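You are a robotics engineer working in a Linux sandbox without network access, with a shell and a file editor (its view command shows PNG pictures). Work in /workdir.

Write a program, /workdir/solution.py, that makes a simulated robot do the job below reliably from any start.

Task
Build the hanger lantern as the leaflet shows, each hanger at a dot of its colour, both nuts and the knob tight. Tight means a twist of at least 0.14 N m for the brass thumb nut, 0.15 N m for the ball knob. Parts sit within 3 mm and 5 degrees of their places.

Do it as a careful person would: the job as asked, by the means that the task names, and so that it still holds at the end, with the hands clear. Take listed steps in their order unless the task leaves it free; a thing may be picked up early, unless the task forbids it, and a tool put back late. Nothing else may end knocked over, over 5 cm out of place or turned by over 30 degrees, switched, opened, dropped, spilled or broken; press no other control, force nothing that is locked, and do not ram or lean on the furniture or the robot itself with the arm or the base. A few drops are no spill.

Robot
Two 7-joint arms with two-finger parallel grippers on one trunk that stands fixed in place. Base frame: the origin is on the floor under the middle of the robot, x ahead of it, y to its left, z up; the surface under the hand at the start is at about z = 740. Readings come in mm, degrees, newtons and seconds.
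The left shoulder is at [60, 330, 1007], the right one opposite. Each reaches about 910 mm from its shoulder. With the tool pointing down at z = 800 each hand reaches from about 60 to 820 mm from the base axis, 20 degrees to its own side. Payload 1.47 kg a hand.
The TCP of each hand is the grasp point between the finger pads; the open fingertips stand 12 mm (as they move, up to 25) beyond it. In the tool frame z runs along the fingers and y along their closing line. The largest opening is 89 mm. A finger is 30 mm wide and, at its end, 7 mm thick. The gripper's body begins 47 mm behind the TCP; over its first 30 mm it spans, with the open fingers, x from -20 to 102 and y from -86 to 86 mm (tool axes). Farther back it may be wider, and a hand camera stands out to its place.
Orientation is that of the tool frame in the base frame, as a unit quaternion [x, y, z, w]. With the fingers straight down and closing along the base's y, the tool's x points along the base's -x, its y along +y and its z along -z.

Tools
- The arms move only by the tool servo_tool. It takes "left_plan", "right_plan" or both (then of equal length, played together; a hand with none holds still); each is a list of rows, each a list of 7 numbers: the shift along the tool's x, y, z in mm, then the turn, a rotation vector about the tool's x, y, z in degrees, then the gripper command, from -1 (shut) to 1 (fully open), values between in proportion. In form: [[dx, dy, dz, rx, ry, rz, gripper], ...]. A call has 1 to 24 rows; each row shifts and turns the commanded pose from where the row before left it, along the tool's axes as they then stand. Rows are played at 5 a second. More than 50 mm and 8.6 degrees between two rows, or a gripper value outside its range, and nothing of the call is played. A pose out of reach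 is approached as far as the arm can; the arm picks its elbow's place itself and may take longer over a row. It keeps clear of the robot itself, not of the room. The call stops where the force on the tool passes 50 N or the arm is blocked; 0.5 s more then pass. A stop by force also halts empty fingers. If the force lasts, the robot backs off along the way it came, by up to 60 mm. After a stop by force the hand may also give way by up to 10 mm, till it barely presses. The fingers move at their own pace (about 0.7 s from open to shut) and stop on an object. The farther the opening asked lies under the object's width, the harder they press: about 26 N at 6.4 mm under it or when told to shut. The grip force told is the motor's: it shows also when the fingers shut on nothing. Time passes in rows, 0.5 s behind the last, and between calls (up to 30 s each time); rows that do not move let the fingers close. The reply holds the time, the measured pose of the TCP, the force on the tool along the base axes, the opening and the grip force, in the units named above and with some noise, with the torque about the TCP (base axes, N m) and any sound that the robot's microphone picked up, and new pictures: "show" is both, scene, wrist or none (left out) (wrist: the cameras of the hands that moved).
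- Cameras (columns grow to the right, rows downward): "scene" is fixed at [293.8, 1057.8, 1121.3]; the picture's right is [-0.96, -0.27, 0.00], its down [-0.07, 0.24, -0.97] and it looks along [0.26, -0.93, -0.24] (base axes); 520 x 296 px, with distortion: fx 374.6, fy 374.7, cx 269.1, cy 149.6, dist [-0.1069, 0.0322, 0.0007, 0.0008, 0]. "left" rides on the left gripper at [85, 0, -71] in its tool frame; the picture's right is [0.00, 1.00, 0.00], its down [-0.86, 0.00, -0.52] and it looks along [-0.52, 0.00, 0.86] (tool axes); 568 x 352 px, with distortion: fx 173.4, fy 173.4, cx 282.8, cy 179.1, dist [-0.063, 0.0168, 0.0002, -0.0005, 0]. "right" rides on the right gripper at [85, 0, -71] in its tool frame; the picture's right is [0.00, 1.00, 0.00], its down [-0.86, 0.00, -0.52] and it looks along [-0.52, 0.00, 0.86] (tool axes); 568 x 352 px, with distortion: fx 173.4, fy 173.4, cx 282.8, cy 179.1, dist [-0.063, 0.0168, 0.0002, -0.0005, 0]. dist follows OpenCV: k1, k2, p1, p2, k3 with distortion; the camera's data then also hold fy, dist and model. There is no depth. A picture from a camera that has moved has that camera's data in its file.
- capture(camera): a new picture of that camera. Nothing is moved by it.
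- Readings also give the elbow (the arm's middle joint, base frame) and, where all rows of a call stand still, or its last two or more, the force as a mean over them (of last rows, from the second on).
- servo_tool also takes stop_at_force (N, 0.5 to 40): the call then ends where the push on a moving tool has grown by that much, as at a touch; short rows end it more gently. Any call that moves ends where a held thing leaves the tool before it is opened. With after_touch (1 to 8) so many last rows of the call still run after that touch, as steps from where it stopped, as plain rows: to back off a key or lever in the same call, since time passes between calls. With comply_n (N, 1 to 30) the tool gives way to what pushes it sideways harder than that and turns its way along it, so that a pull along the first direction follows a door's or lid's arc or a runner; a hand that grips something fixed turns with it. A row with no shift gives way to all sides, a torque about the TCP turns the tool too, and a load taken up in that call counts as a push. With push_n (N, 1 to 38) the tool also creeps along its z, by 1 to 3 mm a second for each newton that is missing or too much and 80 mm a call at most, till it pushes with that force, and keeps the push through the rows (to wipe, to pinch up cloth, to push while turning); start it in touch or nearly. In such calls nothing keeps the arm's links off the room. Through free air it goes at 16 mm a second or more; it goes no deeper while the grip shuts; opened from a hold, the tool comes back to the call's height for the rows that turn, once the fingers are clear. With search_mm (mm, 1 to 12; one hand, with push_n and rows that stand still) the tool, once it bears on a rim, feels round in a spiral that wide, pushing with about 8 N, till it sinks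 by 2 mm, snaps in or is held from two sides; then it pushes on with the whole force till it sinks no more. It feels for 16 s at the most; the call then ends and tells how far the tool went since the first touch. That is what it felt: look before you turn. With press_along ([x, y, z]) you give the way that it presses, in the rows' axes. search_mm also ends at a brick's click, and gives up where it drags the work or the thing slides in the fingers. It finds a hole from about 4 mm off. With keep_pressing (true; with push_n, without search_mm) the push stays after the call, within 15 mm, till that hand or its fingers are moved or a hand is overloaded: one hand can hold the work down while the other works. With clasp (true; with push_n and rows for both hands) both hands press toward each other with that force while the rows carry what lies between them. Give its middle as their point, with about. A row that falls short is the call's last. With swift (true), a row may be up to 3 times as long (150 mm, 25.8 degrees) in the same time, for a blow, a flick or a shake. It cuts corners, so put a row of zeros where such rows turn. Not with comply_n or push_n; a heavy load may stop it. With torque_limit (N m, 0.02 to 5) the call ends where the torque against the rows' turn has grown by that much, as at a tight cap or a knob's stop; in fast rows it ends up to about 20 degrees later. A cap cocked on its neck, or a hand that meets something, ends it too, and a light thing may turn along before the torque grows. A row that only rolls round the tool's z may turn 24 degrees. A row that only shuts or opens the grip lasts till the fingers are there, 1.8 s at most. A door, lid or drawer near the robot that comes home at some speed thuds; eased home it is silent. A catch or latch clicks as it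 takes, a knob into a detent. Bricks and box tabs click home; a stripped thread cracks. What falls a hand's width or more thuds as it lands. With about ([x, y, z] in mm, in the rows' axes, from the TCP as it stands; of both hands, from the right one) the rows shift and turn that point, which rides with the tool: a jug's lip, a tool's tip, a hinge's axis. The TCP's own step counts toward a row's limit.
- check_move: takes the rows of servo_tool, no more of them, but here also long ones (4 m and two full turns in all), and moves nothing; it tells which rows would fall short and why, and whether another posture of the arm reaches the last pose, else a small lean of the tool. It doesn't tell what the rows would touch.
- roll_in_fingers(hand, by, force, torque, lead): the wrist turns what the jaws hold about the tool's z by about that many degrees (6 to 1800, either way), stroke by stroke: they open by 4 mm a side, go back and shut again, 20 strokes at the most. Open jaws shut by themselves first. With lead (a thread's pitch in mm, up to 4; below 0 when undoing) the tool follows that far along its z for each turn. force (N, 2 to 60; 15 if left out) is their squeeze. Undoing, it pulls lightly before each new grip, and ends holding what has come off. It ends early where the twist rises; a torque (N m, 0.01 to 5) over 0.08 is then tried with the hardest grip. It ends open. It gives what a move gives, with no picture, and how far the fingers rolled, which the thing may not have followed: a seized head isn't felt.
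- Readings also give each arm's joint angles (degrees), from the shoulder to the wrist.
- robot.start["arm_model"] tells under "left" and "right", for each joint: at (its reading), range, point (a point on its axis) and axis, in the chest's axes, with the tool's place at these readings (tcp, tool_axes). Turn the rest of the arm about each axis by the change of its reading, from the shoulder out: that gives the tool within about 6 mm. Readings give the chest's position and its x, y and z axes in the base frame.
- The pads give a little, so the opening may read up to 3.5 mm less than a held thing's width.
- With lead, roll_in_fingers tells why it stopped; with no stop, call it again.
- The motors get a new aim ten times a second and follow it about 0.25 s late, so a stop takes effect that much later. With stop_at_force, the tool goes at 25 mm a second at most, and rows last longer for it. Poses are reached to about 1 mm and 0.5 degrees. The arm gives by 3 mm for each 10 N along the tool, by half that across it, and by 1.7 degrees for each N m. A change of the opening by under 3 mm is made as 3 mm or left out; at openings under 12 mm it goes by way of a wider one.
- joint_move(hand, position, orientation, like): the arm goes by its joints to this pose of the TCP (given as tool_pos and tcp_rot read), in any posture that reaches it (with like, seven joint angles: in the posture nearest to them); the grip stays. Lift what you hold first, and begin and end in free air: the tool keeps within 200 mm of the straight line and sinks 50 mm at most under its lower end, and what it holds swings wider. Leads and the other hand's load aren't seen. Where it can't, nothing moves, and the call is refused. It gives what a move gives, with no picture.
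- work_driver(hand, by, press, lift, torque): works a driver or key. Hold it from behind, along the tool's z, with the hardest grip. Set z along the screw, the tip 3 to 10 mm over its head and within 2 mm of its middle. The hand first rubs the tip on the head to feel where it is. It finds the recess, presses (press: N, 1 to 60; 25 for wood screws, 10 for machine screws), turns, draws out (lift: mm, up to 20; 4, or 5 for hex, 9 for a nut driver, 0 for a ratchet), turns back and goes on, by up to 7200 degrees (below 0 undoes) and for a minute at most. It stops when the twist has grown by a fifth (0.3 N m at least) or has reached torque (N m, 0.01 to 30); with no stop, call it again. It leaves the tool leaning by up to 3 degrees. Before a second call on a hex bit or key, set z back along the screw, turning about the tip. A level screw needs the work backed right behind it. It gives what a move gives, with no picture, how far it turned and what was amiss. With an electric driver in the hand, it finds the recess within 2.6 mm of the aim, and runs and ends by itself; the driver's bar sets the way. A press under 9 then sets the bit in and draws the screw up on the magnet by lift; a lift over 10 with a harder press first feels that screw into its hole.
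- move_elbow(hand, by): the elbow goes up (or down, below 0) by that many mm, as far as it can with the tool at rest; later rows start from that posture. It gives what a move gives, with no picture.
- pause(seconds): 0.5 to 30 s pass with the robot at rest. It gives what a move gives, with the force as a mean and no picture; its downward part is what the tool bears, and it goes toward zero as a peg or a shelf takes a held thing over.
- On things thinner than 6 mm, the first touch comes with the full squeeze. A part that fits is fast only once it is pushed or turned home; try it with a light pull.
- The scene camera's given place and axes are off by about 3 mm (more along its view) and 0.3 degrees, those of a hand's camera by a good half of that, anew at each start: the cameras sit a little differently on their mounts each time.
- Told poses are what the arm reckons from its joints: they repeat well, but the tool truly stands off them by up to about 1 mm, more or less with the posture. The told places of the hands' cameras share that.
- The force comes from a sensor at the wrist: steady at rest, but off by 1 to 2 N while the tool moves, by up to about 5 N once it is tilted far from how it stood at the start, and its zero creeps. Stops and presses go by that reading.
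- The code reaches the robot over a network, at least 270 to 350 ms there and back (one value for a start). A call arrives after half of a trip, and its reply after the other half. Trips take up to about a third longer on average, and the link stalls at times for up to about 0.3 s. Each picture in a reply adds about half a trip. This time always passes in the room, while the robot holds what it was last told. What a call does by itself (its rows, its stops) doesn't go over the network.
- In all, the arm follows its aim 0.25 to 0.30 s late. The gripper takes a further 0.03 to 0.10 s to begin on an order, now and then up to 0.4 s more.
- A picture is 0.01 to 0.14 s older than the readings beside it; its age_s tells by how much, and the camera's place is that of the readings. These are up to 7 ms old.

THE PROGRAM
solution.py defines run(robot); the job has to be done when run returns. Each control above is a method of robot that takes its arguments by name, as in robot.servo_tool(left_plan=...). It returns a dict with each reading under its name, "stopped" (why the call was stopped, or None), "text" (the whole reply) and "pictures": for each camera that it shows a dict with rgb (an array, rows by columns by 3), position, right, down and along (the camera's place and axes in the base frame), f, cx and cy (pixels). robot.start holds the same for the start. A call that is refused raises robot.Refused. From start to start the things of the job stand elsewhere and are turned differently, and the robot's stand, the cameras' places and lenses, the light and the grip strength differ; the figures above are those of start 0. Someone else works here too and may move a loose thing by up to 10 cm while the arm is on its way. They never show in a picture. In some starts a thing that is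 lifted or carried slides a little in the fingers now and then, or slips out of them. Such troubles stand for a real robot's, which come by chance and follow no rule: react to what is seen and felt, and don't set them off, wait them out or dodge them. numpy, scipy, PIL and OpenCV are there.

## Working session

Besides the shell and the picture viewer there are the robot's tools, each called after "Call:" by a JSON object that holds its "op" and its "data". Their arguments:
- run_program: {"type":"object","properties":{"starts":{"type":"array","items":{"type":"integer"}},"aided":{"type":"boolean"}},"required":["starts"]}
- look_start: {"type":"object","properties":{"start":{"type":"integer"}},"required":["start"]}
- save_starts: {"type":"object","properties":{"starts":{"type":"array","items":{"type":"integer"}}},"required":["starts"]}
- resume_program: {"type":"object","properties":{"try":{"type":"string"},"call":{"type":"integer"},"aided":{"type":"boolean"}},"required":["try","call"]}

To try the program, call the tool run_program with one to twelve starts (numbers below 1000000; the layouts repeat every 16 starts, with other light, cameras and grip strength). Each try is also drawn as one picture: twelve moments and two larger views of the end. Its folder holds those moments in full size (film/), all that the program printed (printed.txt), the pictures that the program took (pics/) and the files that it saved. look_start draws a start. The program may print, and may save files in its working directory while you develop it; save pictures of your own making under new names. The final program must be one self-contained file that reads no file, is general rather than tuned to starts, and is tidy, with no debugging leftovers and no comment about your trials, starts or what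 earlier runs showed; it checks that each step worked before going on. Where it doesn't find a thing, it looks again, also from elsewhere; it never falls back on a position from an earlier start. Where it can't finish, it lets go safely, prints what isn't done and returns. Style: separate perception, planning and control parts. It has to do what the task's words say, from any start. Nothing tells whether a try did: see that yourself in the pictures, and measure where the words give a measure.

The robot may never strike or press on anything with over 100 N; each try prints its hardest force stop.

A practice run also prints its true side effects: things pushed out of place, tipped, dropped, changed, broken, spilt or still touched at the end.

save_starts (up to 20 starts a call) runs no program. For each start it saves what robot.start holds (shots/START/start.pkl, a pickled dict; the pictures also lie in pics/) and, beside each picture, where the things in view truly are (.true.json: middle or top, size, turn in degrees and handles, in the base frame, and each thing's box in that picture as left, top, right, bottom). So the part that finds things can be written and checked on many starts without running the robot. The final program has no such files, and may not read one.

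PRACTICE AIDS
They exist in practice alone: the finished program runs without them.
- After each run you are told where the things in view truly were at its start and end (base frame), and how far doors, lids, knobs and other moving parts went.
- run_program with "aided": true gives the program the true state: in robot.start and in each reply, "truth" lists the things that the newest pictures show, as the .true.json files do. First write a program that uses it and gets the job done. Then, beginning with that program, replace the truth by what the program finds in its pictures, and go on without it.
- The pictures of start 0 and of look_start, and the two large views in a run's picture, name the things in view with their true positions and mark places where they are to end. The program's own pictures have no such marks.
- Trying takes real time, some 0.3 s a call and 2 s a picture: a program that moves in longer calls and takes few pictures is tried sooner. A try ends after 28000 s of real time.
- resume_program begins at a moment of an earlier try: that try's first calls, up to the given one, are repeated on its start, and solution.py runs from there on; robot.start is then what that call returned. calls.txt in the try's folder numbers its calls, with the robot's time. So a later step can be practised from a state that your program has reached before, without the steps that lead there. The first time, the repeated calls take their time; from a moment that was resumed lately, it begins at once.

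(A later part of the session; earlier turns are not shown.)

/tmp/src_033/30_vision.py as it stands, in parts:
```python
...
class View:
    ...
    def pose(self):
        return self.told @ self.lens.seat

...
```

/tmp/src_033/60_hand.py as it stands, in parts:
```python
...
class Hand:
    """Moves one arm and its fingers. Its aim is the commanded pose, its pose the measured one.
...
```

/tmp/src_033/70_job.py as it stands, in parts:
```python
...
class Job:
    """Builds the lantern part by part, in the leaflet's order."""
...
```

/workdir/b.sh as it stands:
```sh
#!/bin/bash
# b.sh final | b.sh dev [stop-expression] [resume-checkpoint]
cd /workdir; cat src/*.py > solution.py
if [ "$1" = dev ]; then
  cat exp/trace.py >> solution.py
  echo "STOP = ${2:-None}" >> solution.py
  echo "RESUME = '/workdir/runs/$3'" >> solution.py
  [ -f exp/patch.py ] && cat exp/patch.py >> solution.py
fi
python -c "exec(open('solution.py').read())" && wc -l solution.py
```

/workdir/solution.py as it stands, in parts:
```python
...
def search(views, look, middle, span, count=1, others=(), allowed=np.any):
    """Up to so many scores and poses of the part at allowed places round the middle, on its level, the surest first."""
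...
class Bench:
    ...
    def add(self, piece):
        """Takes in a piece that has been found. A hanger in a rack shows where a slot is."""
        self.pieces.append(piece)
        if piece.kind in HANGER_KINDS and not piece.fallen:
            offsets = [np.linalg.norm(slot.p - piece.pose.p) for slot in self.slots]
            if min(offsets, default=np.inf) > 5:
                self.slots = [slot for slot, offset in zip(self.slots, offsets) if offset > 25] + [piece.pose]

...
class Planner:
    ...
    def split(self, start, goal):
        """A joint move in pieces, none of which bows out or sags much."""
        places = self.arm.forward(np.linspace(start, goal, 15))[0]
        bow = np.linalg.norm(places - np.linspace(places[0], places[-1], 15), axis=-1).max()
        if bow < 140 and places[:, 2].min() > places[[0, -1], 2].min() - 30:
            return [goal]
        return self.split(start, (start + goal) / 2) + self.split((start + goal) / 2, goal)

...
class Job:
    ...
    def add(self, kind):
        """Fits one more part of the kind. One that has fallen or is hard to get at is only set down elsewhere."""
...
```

View /workdir/runs/033_start71/film.png

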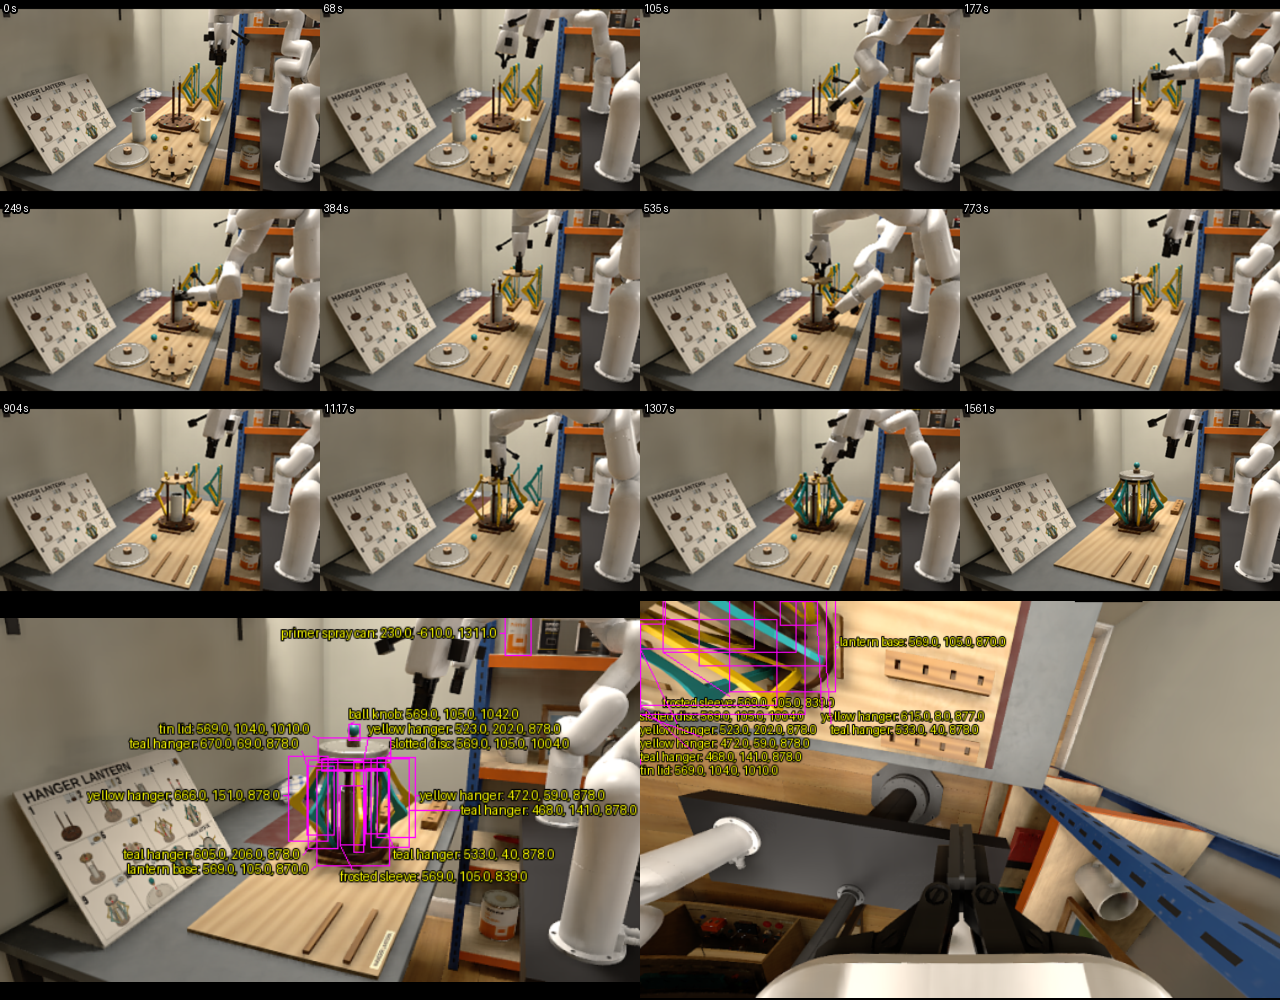

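```bash
cd /workdir && ls runs/033_start71 | grep -v ck_ | tr '\n' ' '; echo; sed -n '215,222p' runs/033_start71/calls.txt | cut -c1-300; awk '/tighten/{c++} c==1' runs/033_start71/log.txt | cut -c1-170 | sed -n '1,70p' | grep -v "PLAN\| jm " | tail -42
```

```text
calls.txt film film.png log.txt pics printed.txt solution.py 
215 460.0 s joint_move
216 464.0 s joint_move
217 466.9 s joint_move
218 468.6 s joint_move
219 471.9 s servo_tool
220 473.5 s servo_tool
221 476.6 s joint_move
222 477.9 s joint_move
     stroke False -120 Tz0.03 grip 27.4
   #233 513s play13 l p[ 568.    57.2 1006.2] e[ 0.2 -0.2 -0.4] F[-0.7 -0.4 -0.4] Tz0.02 gap19.8
   #234 516s play10 l p[ 568.4   57.7 1005.7] e[ 0.6  0.3 -0.2] F[ 2.2  0.9 -0.3] Tz0.01 gap19.8
     stroke False -120 Tz0.01 grip 27.6
   #235 520s play13 l p[ 567.8   56.9 1006.9] e[-0.  -0.5  0.3] F[-0.8  0.4 -0.7] Tz0.01 gap19.8
   #236 523s play10 l p[ 568.5   57.7 1006.4] e[0.7 0.3 0.5] F[ 1.3  1.4 -0.3] Tz0.03 gap19.8
     stroke False -120 Tz0.03 grip 27.9
   #237 528s play13 l p[ 567.7   57.3 1006.4] e[-0.1 -0.1 -0.2] F[-0.4 -0.1 -0.4] Tz0.03 gap20.1
   #238 530s play10 l p[ 568.4   57.8 1005.6] e[ 0.6  0.4 -0.3] F[ 1.3  0.5 -0.4] Tz-0.01 gap20.1
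     stroke False -120 Tz-0.01 grip 27.6
   #239 535s play13 l p[ 567.8   57.  1007. ] e[-0.  -0.4  0.4] F[ 0.3  0.3 -0.5] Tz0.01 gap19.8
   #240 538s play10 l p[ 568.6   57.9 1006.1] e[0.8 0.5 0.2] F[ 0.5  1.7 -0.5] Tz-0.01 gap19.8
     stroke False -120 Tz-0.01 grip 27.9
   #241 540s TOUCH7 r p[485.3 103.8 804.5] e[0.7 0.2 0. ] F[ 0.7 -0.3  0.8] Tz0.13 gap0.0
   #242 542s play8 r p[485.1 103.8 804.4] e[ 0.5  0.2 -0.1] F[-2.2 -4.7 13.5] Tz0.13 gap0.0
   #243 547s play13 l p[ 568.    57.6 1006.9] e[0.2 0.2 0.3] F[ 0.9  0.1 -0.4] Tz0.02 gap20.1
   #244 549s play5 l p[ 567.9   57.8 1006.6] e[0.1 0.4 0.3] F[ 1.   0.3 -0.5] Tz-0.01 gap20.1
     stroke False 120 Tz-0.01 grip 28.0
   #245 552s play8 l p[ 568.    57.5 1007.1] e[0.2 0.1 0.5] F[ 0.6  0.3 -0.4] Tz0.01 gap19.8
  TEXT 246 stopped in row 3 (left hand): the torque grew by the amount asked; the commanded pose is now the measured one
   #246 553s TOUCH5 l p[ 567.9   57.7 1007. ] e[0. 0. 0.] F[ 1.5  0.5 -0.7] Tz-0.03 gap19.8
   #247 555s play1 l p[ 567.8   56.5 1007.5] e[-0.1 -1.2  0.5] F[-0.2 -0.1 -0.3] Tz0.00 gap25.5
     stroke True 26 Tz0.00 grip 0.0
   #248 557s play5 l p[ 568.    58.3 1006.9] e[0.2 0.9 0.3] F[ 1.3 -0.5 -0.4] Tz0.03 gap20.1
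  TEXT 249 stopped in row 3 (left hand): the torque grew by the amount asked; the commanded pose is now the measured one
   #249 558s TOUCH5 l p[ 567.9   57.7 1006.4] e[0. 0. 0.] F[ 0.6 -0.3  0.1] Tz-0.03 gap20.1
   #250 560s play1 l p[ 568.4   58.  1006.8] e[0.5 0.3 0.4] F[-0.4  0.2 -0.2] Tz0.01 gap25.5
     stroke True 25 Tz0.01 grip 0.0
   #251 562s play5 l p[ 567.8   57.4 1006.5] e[-0.  -0.  -0.1] F[ 2.1 -1.2 -0.4] Tz0.04 gap20.1
   #252 564s play5 l p[ 568.1   58.1 1006.5] e[0.3 0.7 0.2] F[ 0.4  1.9 -0.4] Tz0.13 gap19.8
     stroke False 120 Tz0.13 grip 27.8
   #253 567s play8 l p[ 568.1   57.6 1006.7] e[0.3 0.2 0.1] F[ 1.9 -0.1 -0.4] Tz0.05 gap20.1
   #254 569s play5 l p[ 568.1   58.1 1006.3] e[ 0.3  0.7 -0. ] F[ 0.4  2.4 -0.4] Tz0.09 gap19.8
     stroke False 120 Tz0.09 grip 28.3
   #255 570s play1 l p[ 567.9   57.9 1006.5] e[0.1 0.5 0.2] F[ 0.   0.1 -0.3] Tz0.01 gap25.5
   #256 572s play4 l p[ 566.9   57.8 1041.1] e[-1.   0.4 -0.2] F[-0.1  0.1 -0.3] Tz0.00 gap25.5
 - #256 572s confirm nut
   #257 572s look left off [-1.1 -0.1  0.2]
     lantern [568.  103.8 749. ] y-0.2 t0.0 top [568.1 103.8 989. ] play [ 0.2 -0.6] 0.4 sup 0.59 0.66
     measure nut [567.9  57.7 979.7] y-30.2 t0.0 d [ 0.  -0.1  0.1] like 0.44
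       truth brass thumb nut [568.0, 58.0, 986.0] -122.0 0 [980.0, 992.0]
   #258 574s play1 l p[ 567.8   57.9 1041.4] e[-0.1  0.5  0.1] F[-0.3  0.  -0.4] Tz0.00 gap0.0
```

```bash
cd /workdir && ./b.sh final && awk 'length>120' solution.py | wc -l; python - <<'EOF'
import ast,re,collections
s=open('/workdir/solution.py').read();t=ast.parse(s)
names=set()
for n in ast.walk(t):
    if isinstance(n,(ast.FunctionDef,ast.ClassDef)): names.add(n.name)
    elif isinstance(n,ast.Name) and isinstance(n.ctx,ast.Store): names.add(n.id)
    elif isinstance(n,ast.Attribute) and isinstance(n.ctx,ast.Store): names.add(n.attr)
    elif isinstance(n,ast.alias): names.add((n.asname or n.name).split('.')[0])
    elif isinstance(n,ast.arg): names.add(n.arg)
c=collections.Counter(re.findall(r'[A-Za-z_]\w*',s))
print('once only:',sorted(n for n in names if c[n]<2))
print([l for l in s.split('\n') if re.search(r'open\(|truth|pickle|\bprint\(|TODO|start \d|run \d',l)])
EOF
python -m pyflakes solution.py 2>&1 | head
```

```text
2334 solution.py
0
once only: ['__add__', '__matmul__', '__sub__', 'run']
['                print(f"Trying again, as {trouble}.")', '        print("The lantern is built.")', '        print(f"Stopped, as {trouble}. Not done: {\', \'.join(job.undone()) or \'the last check\'}.")']
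python3.13: No module named pyflakes
```

```bash
cd /workdir && cat exp/trace.py | cut -c1-220; awk '/tighten/{c++} c==3' runs/033_start71/log.txt | grep "stroke" | tail -8
```

```text
# ---------------------------------------------------------------- dev wrapper
import sys, pickle, time, traceback, os
np.set_printoptions(precision=1, suppress=True, linewidth=220)
G = globals()
def names():
    d = {id(v): k for k, v in G.items() if isinstance(v, (type, Kind, Look, Shape, Solid)) and not k.startswith('_')}
    d.update({id(s): ('SOCKETS', i) for i, s in enumerate(SOCKETS)})
    return d
class Proxy:
    def __init__(s, robot): s.r, s.n, s.t, s.start, s.Refused, s.truth, s.last = robot, 0, 0, robot.start, robot.Refused, [], None
    def __getattr__(s, k):
        def f(**kw):
            try: r = getattr(s.r, k)(**kw)
            except s.Refused as e:
                print('  REFUSED', k, str(e)[:300]); raise
            s.n += 1; s.t = r.get('t', s.t); s.truth = r.get('truth', s.truth)
            if k != 'capture':
                s.last = r
                ex = [l for l in r['text'].split('\n') if not l.startswith(('t:', 'left_', 'right_', 'chest', 'left joints', 'right joints')) and "row's line" not in l and not l.startswith('truth')]
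                if ex: print('  TEXT', s.n, *[e[:220] for e in ex])
            return r
        return f
class Pk(pickle.Pickler):
    def persistent_id(s, o): return 'ROBOT' if isinstance(o, Proxy) else s.nm.get(id(o))
class Un(pickle.Unpickler):
    def persistent_load(s, k): return RB if k == 'ROBOT' else G[k[0]][k[1]] if isinstance(k, tuple) else G[k]
def save(job, name):
    with open(name, 'wb') as f:
        p = Pk(f); p.nm = names(); p.dump((RB.n, job))
def ps(p): return f'{p.p} y{p.yaw:.1f} t{p.tilt:.1f}' if p else None
def at(): return f'#{RB.n} {RB.t:.0f}s'
def tell(*nm, near=None):
    for t in RB.truth:
        if any(n in t['name'] for n in nm) and (near is None or np.linalg.norm(np.array(t['centre'][:2]) - near[:2]) < 60):
            print('       truth', t['name'], t['centre'], t['yaw'], t['tilt'], t['foot_top_z'])
def hook(owner, name, after=None, before=None):
    f = G[name] if owner is None else getattr(owner, name)
    def g(*a, **k):
        b = before(*a, **k) if before else None
        t = time.process_time(); r = f(*a, **k)
        if after: after(r, b, time.process_time() - t, *a, **k)
        return r
    if owner is None: G[name] = g
    else: setattr(owner, name, g)
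def hs(h): return f'{h.side[0]} p{h.pose.p} e{h.pose.p - h.aim.p} F{h.force} Tz{h.torque[2]:.2f} gap{h.gap}'
hook(Hand, '_swing', lambda r, b, t, h, q, *a: print('  ', at(), 'jm', hs(h), 'q', h.q.round().astype(int).tolist()))
hook(Hand, 'play', lambda r, b, t, h, st, **k: print('  ', at(), f'{"TOUCH" if r else "play"}{len(st)}', hs(h)))
hook(Hand, 'look', lambda r, b, t, h: print('  ', at(), 'look', h.side, 'off', r.tool.p - b.p), lambda h: h.aim)
def d_hold(r, b, t, view, kind, hold, others):
    r, slid = r
    if slid: print('     SLID')
    print('     hold', r.p, 'd', (r.p - hold.p).round(1), 'rot', rotvec(r.R @ hold.R.T), f'sup {support([view], kind.shape, view.tool @ r, others):.2f} world', ps(view.tool @ r))
    tell(kind.name, near=(view.tool @ r).p)
hook(None, 'track_hold', d_hold)
def d_lant(r, b, t, views, bench, held=(), turns=(0,)):
    print('     lantern', ps(r[0]), 'top', r[0] @ (240 * Z), 'play', r[1].p[:2], f'{r[1].yaw:.1f} sup {support(views, BASE, r[0], bench.things([BASE]) + list(held)):.2f}',
          *[f'{support(views, p.kind.shape, r[0] @ r[1] @ p.seat, bench.things([p]) + list(held)):.2f}' for p in bench.fitted(DISCS, LIDS)])
    if len(turns) > 1: tell('base')
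hook(None, 'track_lantern', d_lant)
hook(None, 'dot_paints', lambda r, *a: print('  DOTS', r[:2]))
hook(None, 'calibrate', lambda r, b, t, *a: print('  CAL', r[0].seat.p, rotvec(r[0].seat.R).round(2).tolist(), ps(r[1])))
hook(None, 'search', lambda r, b, t, views, look, middle, span, count=1, others=(), allowed=None: print('  SEARCH', look.paint, len(look.lies), len(views), middle, span, f'{t:.1f}s', *[f'\n      {s:.2f} {ps(p)}' for s, p
hook(None, 'search_fallen_hanger', lambda r, b, t, views, *a: print('  FALLEN', len(views), f'{t:.1f}s', *[f'{s:.2f} {ps(p)} mid {p @ [37.5, 0, 125]}' for s, p in r]))
hook(Scout, 'inspect', before=lambda s, p, *a: print(' -', at(), 'inspect', p.kind.name, ps(p.pose), p.stray), after=lambda r, b, t, s, p, *a: p.stray and tell(p.kind.name))
def d_meas(r, b, t, s, views, piece, *a):
    if not views: return print("     measure: no views")
    print('     measure', piece.kind.name, ps(r), 'd', r and r.p - piece.pose.p, f'like {likeness(views, piece.kind.look, r or piece.pose, s.bench.things([piece])):.2f}'); tell(piece.kind.name, near=piece.pose.p)
hook(Scout, 'measure', d_meas)
def desc(t): return f'az{azimuth_of(np.cross(Z, t.R[:, 1])):.0f} l{np.degrees(np.arctan2(t.R[2, 0], -t.R[2, 2])):.0f}'
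hook(None, 'first_plan', lambda r, b, t, o: print('  PLAN', r[0].side, desc(r[1].way[1]), f'c{r[1].cost:.0f}', r[1].q.round().astype(int).tolist(), f'{t:.1f}s'))
hook(Job, 'sink', lambda r, b, t, *a: print(f'     HEIGHT {r:.1f}'))
hook(Hand, 'stroke', lambda r, b, t, h, st, *a, **k: print(f'     stroke {r} {wrap(st.yaw - h.pose.yaw):.0f} Tz{h.torque[2]:.2f} grip', RB.last[h.side + '_finger_force']))
hook(Job, 'team_for', lambda r, b, t, *a: print('  TEAM', r[0].side, desc(r[1].way[1]), r[1].aim[1], f'c{r[1].cost:.0f} hold', desc(r[3].way[1]), f'c{r[3].cost:.0f} {t:.1f}s'))
for nm in ('add', 'tighten', 'turn_lantern', 'take', 'bring', 'lower', 'confirm', 'put_back', 'resettle'):
    hook(Job, nm, before=lambda j, *a, nm=nm: print('==' if nm in ('add', 'tighten') else ' -', at(), nm, *[x.name if isinstance(x, Kind) else x.kind.name if isinstance(x, Piece) else round(x) for x in a if isinstance(x,
hook(Job, 'give_up', before=lambda j: print(traceback.format_exc()))
real_run, real_advance, real_survey, real_init = run, Job.advance, Job.survey, Job.__init__
def advance(job):
    save(job, f'ck_{RB.n}.pkl')
    if STOP and STOP(job): raise KeyboardInterrupt
    return real_advance(job)
Job.advance = advance
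def run(robot):
    global RB
    RB = Proxy(robot); out = sys.stdout; sys.stdout = open('log.txt', 'w', buffering=1); t0 = time.time()
    if RESUME.endswith('pkl'):
        print('START KEYS', list(robot.start)[:4], robot.start.get('t'))
        n, old = Un(open(RESUME, 'rb')).load(); RB.n = n
        def init(job, robot):
            job.surveyed = True; job.__dict__.update(old.__dict__)
            if 'unseen' in job.bench.__dict__: del job.bench.unseen; job.bench.base_seen=True; job.bench.in_hand=[]
            if 'racks' in job.bench.__dict__:
                job.bench.slots=[r.pose@RACK.pose.inv for r in job.bench.racks];job.scout.hands=job.hands;job.left.partner,job.right.partner=job.right,job.left
                for p in job.bench.loose(*HANGER_KINDS): p.sure=True
            job.bench.__dict__.setdefault("snags", []); job.bench.setbacks = 0
            for h in job.hands:
                h.planner.chance = np.random.default_rng(0)
                if f'{h.side}_tool_pos' in robot.start: h._read(robot.start)
                if not isinstance(h.planner.home, Plan): h.planner = Planner(h.planner.arm, job.bench)
        Job.__init__ = init
    try: real_run(RB)
    except KeyboardInterrupt: print('dev stop')
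    except Exception: print(traceback.format_exc())
    print('END', at(), f'real {time.time() - t0:.0f}')
    sys.stdout = out
    print(*[l[:200] for l in open('log.txt').read().split('\n') if l[:1] not in ' =' or l.startswith('  File')][-8:], sep='\n')
     stroke False -120 Tz0.03 grip 27.3
     stroke False -120 Tz0.02 grip 28.1
     stroke False -120 Tz0.03 grip 27.6
     stroke False 121 Tz0.03 grip 27.7
     stroke True 33 Tz0.01 grip 0.2
     stroke True 2 Tz0.00 grip 0.0
     stroke False 120 Tz0.24 grip 28.0
     stroke False 120 Tz0.21 grip 27.8
```

```bash
cd /workdir && cat > exp/tight.py <<'EOF'

# ---- experiment: does a finished nut or knob still turn under the twist that is asked for?
class T: piece=None; on=False; args=None
def yaws(hand,tag):
    RB.capture(camera=hand.side);p=T.piece
    g=lambda n,near=None:[t for t in RB.truth if n in t['name'] and (near is None or np.linalg.norm(np.array(t['centre'][:2])-near[:2])<20)]
    a,d=g(p.kind.name,p.pose.p),g('disc') or g('lid')
    print('  YAW',p.kind.name,tag,a and a[0]['yaw'],d and d[0]['name'][-3:],d and d[0]['yaw'],f'{hand.torque[2]:.2f}')
real_stroke,real_bear,real_home,real_fingers=Hand.stroke,Hand.bear_down,Job.screw_home,Hand.fingers
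def stroke(hand,start,about,opening,angle,**m):
    r=real_stroke(hand,start,about,opening,angle,**m)
    if T.on:
        yaws(hand,('stall' if r else 'free') if m else 'slip')
        T.slips+=not m
        if T.slips==2:
            for i in range(3):
                s=real_stroke(hand,start,about,opening,angle,torque_limit=T.piece.kind.torque);yaws(hand,'TEST' if s else 'TESTnostop')
            for i in range(3):
                real_stroke(hand,start,about,opening,angle);yaws(hand,'more')
    return r
def bear(h,f):
    real_bear(h,f);T.on=True;T.slips=0;yaws(h.partner,'begin')
def home(job,hand,piece,*a):
    T.piece=piece
    try: return real_home(job,hand,piece,*a)
    finally: T.on=False
Hand.stroke,Hand.bear_down,Job.screw_home=stroke,bear,home
EOF
cp exp/tight.py exp/patch.py && ./b.sh dev None && rm exp/patch.py
```

```text
2471 solution.py
```

Call:
{"op": "run_program", "data": {"starts": [83,84,91,92,93,96,70,89], "aided": true}}

```text
start 83: the program ran to its end; ended at 856 s after 422 calls; force stops 0; side effects: none; picture: runs/034_start83/film.png
truly, at the start (base frame, mm): battery candle middle [433.0, 162.0, 799.0], turned 88.0 degrees; frosted sleeve middle [682.0, 208.0, 816.0], turned -11.0 degrees; wooden bead middle [427.0, 98.0, 757.0], turned -170.0 degrees; wooden bead middle [380.0, 246.0, 757.0], turned 83.0 degrees; slotted disc middle [437.0, 391.0, 790.0], turned -141.0 degrees; yellow hanger middle [453.0, -220.0, 877.0], turned 0.0 degrees; teal hanger middle [453.0, -275.0, 877.0], turned 0.0 degrees; yellow hanger middle [453.0, -330.0, 877.0], turned 0.0 degrees; teal hanger middle [453.0, -385.0, 877.0], turned 0.0 degrees; yellow hanger middle [593.0, -220.0, 877.0], turned 0.0 degrees; teal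 hanger middle [593.0, -275.0, 877.0], turned 0.0 degrees; yellow hanger middle [593.0, -330.0, 877.0], turned 0.0 degrees; teal hanger middle [593.0, -385.0, 877.0], turned 0.0 degrees; tin lid middle [642.0, 353.0, 766.0], turned -90.0 degrees; brass thumb nut middle [500.0, 241.0, 755.0], turned -166.0 degrees; brass thumb nut middle [552.0, 175.0, 755.0], turned -90.0 degrees
truly, at the end (base frame, mm): battery candle middle [570.0, 5.0, 815.0], turned 71.0 degrees; frosted sleeve middle [569.0, 5.0, 838.0], turned 17.0 degrees; slotted disc middle [569.0, 6.0, 1004.0], turned 133.0 degrees; yellow hanger middle [454.0, -219.0, 877.0], turned 0.0 degrees; teal hanger middle [454.0, -274.0, 877.0], turned 0.0 degrees; yellow hanger middle [454.0, -329.0, 877.0], turned 0.0 degrees; teal hanger middle [454.0, -384.0, 877.0], turned 0.0 degrees; yellow hanger middle [594.0, -219.0, 877.0], turned 0.0 degrees; teal hanger middle [594.0, -274.0, 877.0], turned 0.0 degrees; yellow hanger middle [594.0, -329.0, 877.0], turned 0.0 degrees; teal hanger middle [594.0, -384.0, 877.0], turned 0.0 degrees; tin lid middle [643.0, 354.0, 766.0], turned -90.0 degrees; brass thumb nut middle [538.0, 39.0, 986.0], turned -110.0 degrees; brass thumb nut middle [601.0, -29.0, 986.0], turned -77.0 degrees; ball knob middle [594.0, 189.0, 764.0], turned -105.0 degrees
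Trying again, as no arm reaches there clear of other things.
Trying again, as no arm reaches there clear of other things.
Traceback (most recent call last):
  File "solution.py", line 2330, in run
  File "solution.py", line 2003, in build
<run_path>.Trouble: the work does not get on
Stopped, as the work does not get on. Not done: 4 x yellow hanger not fitted, 4 x teal hanger not fitted, 1 x lid not fitted, 1 x knob not fitted.
END #422 856s real 2141

start 84: the program ran to its end; ended at 2110 s after 508 calls; force stops 0; side effects: lantern base is still touched; picture: runs/034_start84/film.png
truly, at the start (base frame, mm): battery candle middle [518.0, 336.0, 799.0], turned 83.0 degrees; frosted sleeve middle [820.0, 299.0, 816.0], turned 79.0 degrees; wooden bead middle [571.0, 351.0, 757.0], turned -70.0 degrees; wooden bead middle [502.0, 199.0, 757.0], turned 101.0 degrees; slotted disc middle [567.0, 453.0, 790.0], turned -90.0 degrees; yellow hanger middle [553.0, -120.0, 877.0], turned 0.0 degrees; teal hanger middle [553.0, -175.0, 877.0], turned 0.0 degrees; yellow hanger middle [553.0, -230.0, 877.0], turned 0.0 degrees; teal hanger middle [553.0, -285.0, 877.0], turned 0.0 degrees; yellow hanger middle [693.0, -120.0, 877.0], turned 0.0 degrees; teal hanger middle [693.0, -175.0, 877.0], turned 0.0 degrees; yellow hanger middle [693.0, -230.0, 877.0], turned 0.0 degrees; teal hanger middle [693.0, -285.0, 877.0], turned 0.0 degrees; tin lid middle [742.0, 453.0, 766.0], turned -90.0 degrees; brass thumb nut middle [638.0, 314.0, 755.0], turned 170.0 degrees; brass thumb nut middle [564.0, 254.0, 755.0], turned -76.0 degrees
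truly, at the end (base frame, mm): frosted sleeve middle [692.0, 122.0, 843.0], turned 88.0 degrees; wooden bead middle [585.0, 358.0, 757.0], turned -66.0 degrees; wooden bead middle [527.0, 202.0, 757.0], turned 105.0 degrees; slotted disc middle [574.0, 460.0, 790.0], turned -86.0 degrees; yellow hanger middle [600.0, -113.0, 877.0], turned 4.0 degrees; teal hanger middle [604.0, -167.0, 877.0], turned 4.0 degrees; yellow hanger middle [607.0, -222.0, 877.0], turned 4.0 degrees; teal hanger middle [611.0, -279.0, 877.0], turned 4.0 degrees; yellow hanger middle [740.0, -106.0, 877.0], turned 4.0 degrees; teal hanger middle [743.0, -158.0, 877.0], turned 4.0 degrees; tin lid middle [749.0, 472.0, 766.0], turned -86.0 degrees; brass thumb nut middle [654.0, 326.0, 755.0], turned 173.0 degrees; brass thumb nut middle [585.0, 261.0, 755.0], turned -72.0 degrees; ball knob middle [718.0, 285.0, 764.0], turned -69.0 degrees; hanger lantern board middle [686.0, 119.0, 757.0], turned -86.0 degrees; lantern base middle [692.0, 122.0, 874.0], turned -81.0 degrees
Trying again, as no arm reaches there clear of other things.
Trying again, as there is no free way for the left arm.
Traceback (most recent call last):
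  File "solution.py", line 2330, in run
  File "solution.py", line 2003, in build
<run_path>.Trouble: the work does not get on
Stopped, as the work does not get on. Not done: 2 x bead not fitted, 1 x disc not fitted, 2 x nut not fitted, 4 x yellow hanger not fitted, 4 x teal hanger not fitted, 1 x lid not fitted, 1 x knob not
END #508 2109s real 3192

start 91: the program ran to its end; ended at 1828 s after 823 calls; force stops 0; side effects: none; picture: runs/034_start91/film.png
truly, at the start (base frame, mm): battery candle middle [527.0, 310.0, 799.0], turned -90.0 degrees; frosted sleeve middle [767.0, 310.0, 816.0], turned -90.0 degrees; wooden bead middle [479.0, 186.0, 757.0], turned 28.0 degrees; wooden bead middle [535.0, 254.0, 757.0], turned -66.0 degrees; slotted disc middle [518.0, 494.0, 789.0], turned -39.0 degrees; yellow hanger middle [553.0, -120.0, 877.0], turned 0.0 degrees; teal hanger middle [553.0, -175.0, 877.0], turned 0.0 degrees; yellow hanger middle [553.0, -230.0, 877.0], turned 0.0 degrees; teal hanger middle [553.0, -285.0, 877.0], turned 0.0 degrees; yellow hanger middle [693.0, -120.0, 877.0], turned 0.0 degrees; teal hanger middle [693.0, -175.0, 877.0], turned 0.0 degrees; yellow hanger middle [693.0, -230.0, 877.0], turned 0.0 degrees; teal hanger middle [693.0, -285.0, 877.0], turned 0.0 degrees; tin lid middle [742.0, 453.0, 766.0], turned -90.0 degrees; brass thumb nut middle [590.0, 337.0, 755.0], turned -65.0 degrees; brass thumb nut middle [652.0, 275.0, 755.0], turned -90.0 degrees
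truly, at the end (base frame, mm): frosted sleeve middle [668.0, 105.0, 838.0], turned -88.0 degrees; slotted disc middle [668.0, 105.0, 1004.0], turned -88.0 degrees; yellow hanger middle [624.0, 202.0, 878.0], turned 115.0 degrees; teal hanger middle [705.0, 205.0, 878.0], turned 70.0 degrees; yellow hanger middle [713.0, 7.0, 877.0], turned -65.0 degrees; teal hanger middle [631.0, 4.0, 877.0], turned -110.0 degrees; yellow hanger middle [571.0, 60.0, 878.0], turned -155.0 degrees; teal hanger middle [769.0, 68.0, 878.0], turned -20.0 degrees; yellow hanger middle [766.0, 150.0, 878.0], turned 25.0 degrees; teal hanger middle [568.0, 142.0, 878.0], turned 160.0 degrees; tin lid middle [669.0, 104.0, 1010.0], turned -118.0 degrees; ball knob middle [668.0, 105.0, 1042.0], turned -96.0 degrees; primer spray can middle [330.0, -610.0, 1311.0], turned -180.0 degrees; black spray paint can middle [230.0, -630.0, 1311.0], turned -165.0 degrees; lid middle [330.0, -610.0, 1395.0], turned -180.0 degrees; mug middle [310.0, -620.0, 895.0], turned 20.0 degrees
The lantern is built.
END #823 1827s real 4533

start 92: the program ran to its end; ended at 1607 s after 778 calls; force stops 0; side effects: none; picture: runs/034_start92/film.png
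truly, at the start (base frame, mm): battery candle middle [435.0, 151.0, 799.0], turned 1.0 degrees; frosted sleeve middle [717.0, 260.0, 816.0], turned -90.0 degrees; wooden bead middle [595.0, 296.0, 757.0], turned -62.0 degrees; wooden bead middle [636.0, 288.0, 757.0], turned -28.0 degrees; slotted disc middle [517.0, 403.0, 790.0], turned -90.0 degrees; yellow hanger middle [503.0, -170.0, 877.0], turned 0.0 degrees; teal hanger middle [503.0, -225.0, 877.0], turned 0.0 degrees; yellow hanger middle [503.0, -280.0, 877.0], turned 0.0 degrees; teal hanger middle [503.0, -335.0, 877.0], turned 0.0 degrees; yellow hanger middle [643.0, -170.0, 877.0], turned 0.0 degrees; teal hanger middle [643.0, -225.0, 877.0], turned 0.0 degrees; yellow hanger middle [643.0, -280.0, 877.0], turned 0.0 degrees; teal hanger middle [643.0, -335.0, 877.0], turned 0.0 degrees; tin lid middle [705.0, 437.0, 766.0], turned 169.0 degrees; brass thumb nut middle [616.0, 229.0, 755.0], turned -109.0 degrees; brass thumb nut middle [537.0, 177.0, 755.0], turned -125.0 degrees
truly, at the end (base frame, mm): frosted sleeve middle [617.0, 55.0, 838.0], turned -103.0 degrees; wooden bead middle [616.0, 101.0, 963.0], turned -75.0 degrees; slotted disc middle [619.0, 55.0, 1004.0], turned -88.0 degrees; yellow hanger middle [573.0, 152.0, 878.0], turned 115.0 degrees; teal hanger middle [655.0, 156.0, 878.0], turned 70.0 degrees; yellow hanger middle [663.0, -42.0, 878.0], turned -65.0 degrees; teal hanger middle [581.0, -45.0, 878.0], turned -110.0 degrees; yellow hanger middle [521.0, 10.0, 878.0], turned -155.0 degrees; teal hanger middle [719.0, 17.0, 878.0], turned -20.0 degrees; yellow hanger middle [716.0, 100.0, 878.0], turned 25.0 degrees; teal hanger middle [518.0, 92.0, 878.0], turned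 160.0 degrees; tin lid middle [619.0, 55.0, 1010.0], turned 127.0 degrees; ball knob middle [619.0, 55.0, 1042.0], turned 9.0 degrees
The lantern is built.
END #778 1607s real 4030

start 93: the program ran to its end; ended at 1835 s after 832 calls; force stops 0; side effects: none; picture: runs/034_start93/film.png
truly, at the start (base frame, mm): battery candle middle [526.0, 277.0, 799.0], turned -134.0 degrees; frosted sleeve middle [767.0, 310.0, 816.0], turned -90.0 degrees; wooden bead middle [606.0, 345.0, 757.0], turned -175.0 degrees; wooden bead middle [629.0, 272.0, 757.0], turned 4.0 degrees; slotted disc middle [535.0, 542.0, 789.0], turned 117.0 degrees; yellow hanger middle [553.0, -120.0, 877.0], turned 0.0 degrees; teal hanger middle [553.0, -175.0, 877.0], turned 0.0 degrees; yellow hanger middle [553.0, -230.0, 877.0], turned 0.0 degrees; teal hanger middle [553.0, -285.0, 877.0], turned 0.0 degrees; yellow hanger middle [693.0, -120.0, 877.0], turned 0.0 degrees; teal hanger middle [693.0, -175.0, 877.0], turned 0.0 degrees; yellow hanger middle [693.0, -230.0, 877.0], turned 0.0 degrees; teal hanger middle [693.0, -285.0, 877.0], turned 0.0 degrees; tin lid middle [742.0, 453.0, 766.0], turned -90.0 degrees; brass thumb nut middle [652.0, 330.0, 755.0], turned -90.0 degrees; brass thumb nut middle [587.0, 220.0, 755.0], turned -72.0 degrees
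truly, at the end (base frame, mm): frosted sleeve middle [669.0, 105.0, 838.0], turned -89.0 degrees; slotted disc middle [668.0, 105.0, 1004.0], turned 90.0 degrees; yellow hanger middle [626.0, 204.0, 878.0], turned 113.0 degrees; teal hanger middle [709.0, 205.0, 878.0], turned 68.0 degrees; yellow hanger middle [710.0, 7.0, 878.0], turned -67.0 degrees; teal hanger middle [629.0, 6.0, 878.0], turned -111.0 degrees; yellow hanger middle [570.0, 63.0, 878.0], turned -157.0 degrees; teal hanger middle [768.0, 65.0, 878.0], turned -22.0 degrees; yellow hanger middle [767.0, 148.0, 878.0], turned 23.0 degrees; teal hanger middle [569.0, 145.0, 878.0], turned 158.0 degrees; tin lid middle [669.0, 106.0, 1010.0], turned -120.0 degrees; ball knob middle [668.0, 105.0, 1042.0], turned -70.0 degrees; primer spray can middle [330.0, -610.0, 1311.0], turned 180.0 degrees; black spray paint can middle [230.0, -630.0, 1311.0], turned -165.0 degrees; mug middle [310.0, -620.0, 895.0], turned 20.0 degrees
Trying again, as the lid slipped out of the fingers.
The lantern is built.
END #832 1835s real 4554

start 96: the program ran to its end; ended at 1604 s after 771 calls; force stops 0; side effects: none; picture: runs/034_start96/film.png
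truly, at the start (base frame, mm): battery candle middle [425.0, 74.0, 799.0], turned -23.0 degrees; frosted sleeve middle [667.0, 210.0, 816.0], turned -90.0 degrees; wooden bead middle [405.0, 138.0, 757.0], turned 82.0 degrees; wooden bead middle [381.0, 244.0, 757.0], turned -171.0 degrees; slotted disc middle [434.0, 399.0, 790.0], turned -18.0 degrees; yellow hanger middle [453.0, -220.0, 877.0], turned 0.0 degrees; teal hanger middle [453.0, -275.0, 877.0], turned 0.0 degrees; yellow hanger middle [453.0, -330.0, 877.0], turned 0.0 degrees; teal hanger middle [453.0, -385.0, 877.0], turned 0.0 degrees; yellow hanger middle [593.0, -220.0, 877.0], turned 0.0 degrees; teal hanger middle [593.0, -275.0, 877.0], turned 0.0 degrees; yellow hanger middle [593.0, -330.0, 877.0], turned 0.0 degrees; teal hanger middle [593.0, -385.0, 877.0], turned 0.0 degrees; tin lid middle [642.0, 353.0, 766.0], turned -90.0 degrees; brass thumb nut middle [506.0, 222.0, 755.0], turned 137.0 degrees; brass thumb nut middle [464.0, 144.0, 755.0], turned -61.0 degrees
truly, at the end (base frame, mm): battery candle middle [568.0, 6.0, 815.0], turned 98.0 degrees; frosted sleeve middle [567.0, 5.0, 838.0], turned -104.0 degrees; slotted disc middle [568.0, 6.0, 1004.0], turned -89.0 degrees; yellow hanger middle [525.0, 104.0, 878.0], turned 114.0 degrees; teal hanger middle [607.0, 106.0, 878.0], turned 69.0 degrees; yellow hanger middle [611.0, -92.0, 878.0], turned -66.0 degrees; teal hanger middle [529.0, -94.0, 878.0], turned -111.0 degrees; yellow hanger middle [470.0, -37.0, 878.0], turned -156.0 degrees; teal hanger middle [668.0, -33.0, 878.0], turned -21.0 degrees; yellow hanger middle [666.0, 49.0, 877.0], turned 24.0 degrees; teal hanger middle [468.0, 45.0, 878.0], turned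 159.0 degrees; tin lid middle [569.0, 6.0, 1010.0], turned -119.0 degrees; ball knob middle [568.0, 6.0, 1042.0], turned 69.0 degrees
Trying again, as the fingers did not close on the nut as they should.
The lantern is built.
END #770 1604s real 3931

start 70: the program ran to its end; ended at 4816 s after 1366 calls; force stops 0; side effects: none; picture: runs/034_start70/film.png
truly, at the start (base frame, mm): battery candle middle [515.0, 142.0, 799.0], turned -136.0 degrees; frosted sleeve middle [767.0, 160.0, 816.0], turned -90.0 degrees; wooden bead middle [852.0, 120.0, 750.0], turned -94.0 degrees; wooden bead middle [505.0, 58.0, 757.0], turned 160.0 degrees; slotted disc middle [546.0, 316.0, 790.0], turned -90.0 degrees; yellow hanger middle [553.0, -270.0, 877.0], turned 0.0 degrees; teal hanger middle [553.0, -325.0, 877.0], turned 0.0 degrees; yellow hanger middle [553.0, -380.0, 877.0], turned 0.0 degrees; teal hanger middle [553.0, -435.0, 877.0], turned 0.0 degrees; yellow hanger middle [693.0, -270.0, 877.0], turned 0.0 degrees; teal hanger middle [693.0, -325.0, 877.0], turned 0.0 degrees; yellow hanger middle [693.0, -380.0, 877.0], turned 0.0 degrees; teal hanger middle [693.0, -435.0, 877.0], turned 0.0 degrees; tin lid middle [742.0, 303.0, 766.0], turned -90.0 degrees; brass thumb nut middle [583.0, 193.0, 755.0], turned -160.0 degrees; brass thumb nut middle [609.0, 75.0, 755.0], turned 177.0 degrees
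truly, at the end (base frame, mm): frosted sleeve middle [669.0, -46.0, 838.0], turned -76.0 degrees; slotted disc middle [670.0, -45.0, 1004.0], turned -91.0 degrees; yellow hanger middle [629.0, 54.0, 877.0], turned 112.0 degrees; teal hanger middle [711.0, 53.0, 877.0], turned 67.0 degrees; yellow hanger middle [709.0, -145.0, 878.0], turned -68.0 degrees; teal hanger middle [628.0, -144.0, 878.0], turned -113.0 degrees; yellow hanger middle [570.0, -86.0, 878.0], turned -158.0 degrees; teal hanger middle [768.0, -88.0, 878.0], turned -23.0 degrees; yellow hanger middle [769.0, -6.0, 878.0], turned 22.0 degrees; teal hanger middle [570.0, -4.0, 878.0], turned 157.0 degrees; tin lid middle [669.0, -45.0, 1010.0], turned -121.0 degrees; ball knob middle [670.0, -45.0, 1042.0], turned -172.0 degrees
Trying again, as no arm reaches there clear of other things.
Trying again, as no arm reaches there clear of other things.
Trying again, as no arm reaches there clear of other things.
Trying again, as no arm reaches there clear of other things.
Trying again, as no arm reaches there clear of other things.
Trying again, as no arm reaches there clear of other things.
The lantern is built.
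END #1365 4816s real 8340

start 89: the program ran to its end; ended at 1519 s after 737 calls; force stops 0; side effects: none; picture: runs/034_start89/film.png
truly, at the start (base frame, mm): battery candle middle [427.0, 223.0, 799.0], turned -177.0 degrees; frosted sleeve middle [722.0, 271.0, 816.0], turned 89.0 degrees; wooden bead middle [631.0, 273.0, 757.0], turned 99.0 degrees; wooden bead middle [383.0, 157.0, 757.0], turned -34.0 degrees; slotted disc middle [459.0, 452.0, 790.0], turned -89.0 degrees; yellow hanger middle [453.0, -170.0, 877.0], turned 0.0 degrees; teal hanger middle [453.0, -225.0, 877.0], turned 0.0 degrees; yellow hanger middle [453.0, -280.0, 877.0], turned 0.0 degrees; teal hanger middle [453.0, -335.0, 877.0], turned 0.0 degrees; yellow hanger middle [593.0, -170.0, 877.0], turned 0.0 degrees; teal hanger middle [593.0, -225.0, 877.0], turned 0.0 degrees; yellow hanger middle [593.0, -280.0, 877.0], turned 0.0 degrees; teal hanger middle [593.0, -335.0, 877.0], turned 0.0 degrees; tin lid middle [642.0, 403.0, 766.0], turned -90.0 degrees; brass thumb nut middle [476.0, 230.0, 755.0], turned -156.0 degrees; brass thumb nut middle [480.0, 175.0, 755.0], turned 54.0 degrees
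truly, at the end (base frame, mm): frosted sleeve middle [569.0, 55.0, 838.0], turned 77.0 degrees; slotted disc middle [569.0, 55.0, 1004.0], turned -88.0 degrees; yellow hanger middle [525.0, 153.0, 878.0], turned 114.0 degrees; teal hanger middle [608.0, 155.0, 878.0], turned 69.0 degrees; yellow hanger middle [613.0, -43.0, 878.0], turned -66.0 degrees; teal hanger middle [530.0, -45.0, 878.0], turned -111.0 degrees; yellow hanger middle [471.0, 11.0, 878.0], turned -156.0 degrees; teal hanger middle [669.0, 16.0, 878.0], turned -21.0 degrees; yellow hanger middle [667.0, 98.0, 878.0], turned 24.0 degrees; teal hanger middle [469.0, 93.0, 878.0], turned 159.0 degrees; tin lid middle [570.0, 55.0, 1010.0], turned -134.0 degrees; ball knob middle [569.0, 55.0, 1042.0], turned -178.0 degrees; primer spray can middle [230.0, -660.0, 1311.0], turned 180.0 degrees
The lantern is built.
END #737 1518s real 3853
```

```bash
cd /workdir; python - <<'EOF'
import glob,re
for r in sorted(glob.glob('runs/034_start*')):
    out=[];
    for l in open(r+'/log.txt'):
        if not l.startswith('  YAW'): continue
        w=l.split()
        try: y=float(w[3]);d=float(w[5]) if w[4] in('isc','lid') else 0
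        except: out[-1].append(w[2]+':?') if out else None; continue
        if w[2]=='begin': out.append([w[1]]);py=y;pd=d;continue
        dy=(py-y+60)%360-60;dd=(pd-d+180)%360-180;py,pd=y,d
        out[-1].append(f"{w[2][:1] if w[2] in('free','more') else w[2].replace('nostop','~')}:{dy-dd:.0f}"+(f'[{dd:.0f}]' if abs(dd)>1 else ''))
    for o in out: print(r[-2:],*o)
EOF
```

```text
70 nut f:119 stall:62 stall:19 slip:1 slip:1 TEST:-13 TEST:-4 TEST:5 m:11 m:0 m:0
70 nut f:73 f:72 stall:21 stall:-5 slip:12 slip:0 TEST:0 TEST:0 TEST:0 m:1 m:0 m:0
70 knob f:96 f:96 stall:53 stall:0 slip:20 slip:1 TEST:-3 TEST:-1 TEST:-1 m:4 m:0 m:0
83 nut f:120 stall:22 stall:2 slip:0 slip:1 TEST:-15 TEST:9 TEST:2 m:2 m:1 m:0
83 nut f:119 stall:21 stall:3 slip:2 slip:0 TEST:-9 TEST:6 TEST:2 m:0 m:1 m:0
89 nut f:121 stall:20 stall:2 slip:1 slip:0 TEST:-21 TEST:1 TEST:5 m:15 m:0 m:1
89 nut f:120 stall:4 stall:-6 slip:23 slip:0 TEST:-11 TEST:8 TEST:-8 m:30 m:0 m:0 begin:? free:? stall:? stall:? slip:? slip:? TEST:? TEST:? TEST:? more:? more:? more:?
91 nut f:119 stall:78 stall:0 slip:2 slip:0 TEST:0 TEST:0 TEST:0 m:1 m:0 m:0
91 nut f:121 stall:2 stall:1 slip:27 slip:0 TEST:0 TEST:0 TEST:0 m:0 m:0 m:0
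91 knob f:72 stall:51 stall:5 slip:9 slip:1 TEST:0 TEST:0 TEST:0 m:0 m:1 m:0
92 nut f:120 stall:9 stall:-4 slip:21 slip:0 TEST:-12 TEST:5 TEST:3 m:4 m:0 m:1
92 nut f:120 stall:9 stall:-7 slip:19 slip:1 TEST:-18 TEST:7 TEST:-10 m:20 m:1 m:0 begin:? free:? stall:? stall:? slip:? slip:? TEST:? TEST:? TEST:? more:? more:? more:?
93 nut f:119 f:120 stall:30 stall:0 slip:1 slip:1 TEST:0 TEST:0 TEST:0 m:-1 m:1 m:0
93 nut f:120 stall:15 stall:-2 slip:12 slip:0 TEST:-15 TEST:13 TEST:-19 m:21 m:0 m:0 begin:? free:? stall:? stall:? slip:? slip:? TEST:? TEST:? TEST:? more:? more:? more:?
96 nut f:120 stall:20 stall:-14 slip:17 slip:0 TEST:-7 TEST:-3 TEST:0 m:10 m:1 m:-1
96 nut f:120 stall:17[3] stall:8 slip:2 slip:0 TEST:0 TEST:-3 TEST:2 m:1 m:0 m:0 begin:? free:? stall:? stall:? slip:? slip:? TEST:? TEST:? TEST:? more:? more:? more:?
```

```bash
cd /workdir && for s in 83 84 70; do echo "--- $s"; grep -n "^==\|^Trying\|TEAM" runs/034_start$s/log.txt | cut -c1-110 | awk '{printf "%s | ", $0} END {print ""}' | sed 's/Trying again, as //g' | cut -c1-3500; done
```

```text
--- 83
59:== #28 75s add candle | 105:== #50 122s add sleeve | 159:== #77 180s add bead | 207:== #101 224s add bead | 255:== #125 269s add disc | 301:== #148 315s add nut | 361:== #180 367s tighten nut | 365:  TEAM left az60 l0 240 c6 hold az-45 l45 c7 1.3s | 469:== #257 532s add nut | 525:== #285 577s tighten nut | 528:  TEAM left az75 l0 240 c7 hold az-45 l45 c7 1.4s | 630:== #359 737s add yellow hanger | 645:no arm reaches there clear of other things. | 646:== #369 756s add yellow hanger | 656:no arm reaches there clear of other things. | 657:== #374 765s add yellow hanger | 666:no arm reaches there clear of other things. | 667:== #378 771s add yellow hanger | 676:no arm reaches there clear of other things. | 677:==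 #382 780s add yellow hanger | 686:no arm reaches there clear of other things. | 687:== #386 790s add yellow hanger | 696:no arm reaches there clear of other things. | 697:== #390 797s add yellow hanger | 706:no arm reaches there clear of other things. | 707:== #394 804s add yellow hanger | 718:no arm reaches there clear of other things. | 719:== #400 813s add yellow hanger | 728:no arm reaches there clear of other things. | 729:== #404 820s add yellow hanger | 738:no arm reaches there clear of other things. | 739:== #408 827s add yellow hanger | 748:no arm reaches there clear of other things. | 749:== #412 835s add yellow hanger | 758:no arm reaches there clear of other things. | 759:== #416 844s add yellow hanger | 768:no arm reaches there clear of other things. | 
--- 84
61:== #30 75s add candle | 108:== #53 119s add sleeve | 163:== #81 178s add bead | 328:no arm reaches there clear of other things. | 329:== #160 501s add bead | 582:no arm reaches there clear of other things. | 583:== #270 952s add bead | 641:no arm reaches there clear of other things. | 642:== #288 1064s add bead | 669:no arm reaches there clear of other things. | 670:== #298 1116s add bead | 700:no arm reaches there clear of other things. | 701:== #311 1188s add bead | 714:no arm reaches there clear of other things. | 715:== #317 1218s add bead | 756:no arm reaches there clear of other things. | 757:== #335 1298s add bead | 894:no arm reaches there clear of other things. | 895:== #402 1574s add bead | 949:no arm reaches there clear of other things. | 950:== #424 1706s add bead | 982:no arm reaches there clear of other things. | 983:== #434 1760s add bead | 1113:no arm reaches there clear of other things. | 1114:== #497 2056s add bead | 1130:no arm reaches there clear of other things. | 1131:== #504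 2087s add bead | 1145:there is no free way for the left arm. | 
--- 70
61:== #30 70s add candle | 108:== #53 118s add sleeve | 162:== #80 177s add bead | 316:no arm reaches there clear of other things. | 317:== #145 486s add bead | 358:no arm reaches there clear of other things. | 359:== #159 587s add bead | 400:no arm reaches there clear of other things. | 401:== #173 698s add bead | 446:no arm reaches there clear of other things. | 447:== #192 815s add bead | 637:the bead is no longer where it was. | 638:== #276 1260s add bead | 663:the bead is no longer where it was. | 664:== #291 1309s add bead | 845:no arm reaches there clear of other things. | 846:== #368 1716s add bead | 883:no arm reaches there clear of other things. | 884:== #380 1816s add bead | 947:no arm reaches there clear of other things. | 948:== #408 1983s add bead | 1088:no arm reaches there clear of other things. | 1089:== #465 2319s add bead | 1171:no arm reaches there clear of other things. | 1172:== #497 2518s add bead | 1519:== #639 3209s add bead | 1565:== #661 3249s add disc | 1611:== #684 3296s add nut | 1669:== #714 3353s tighten nut | 1673:  TEAM right az105 l0 240 c10 hold az-45 l60 c6 1.2s | 1775:== #789 3520s add nut | 1831:== #817 3568s tighten nut | 1834:  TEAM left az0 l8 72 c12 hold az-45 l45 c7 3.0s | 1997:== #932 3876s add yellow hanger | 2053:== #961 3932s add yellow hanger | 2126:== #999 3999s add yellow hanger | 2184:== #1031 4062s add yellow hanger | 2243:== #1063 4124s add teal hanger | 2300:== #1093 4183s add teal hanger | 2359:== #1125 4246s add teal hanger | 2416:== #1155 4307s add teal hanger | 2473:== #1186 4369s add lid | 2510:no arm reaches there clear of other things. | 2511:== #1207 4411s add lid | 2565:== #1233 4463s add knob | 2624:== #1264 4518s tighten knob | 2627:  TEAM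 right az60 l12 96 c10 hold az-88 l75 c8 3.8s | 
```

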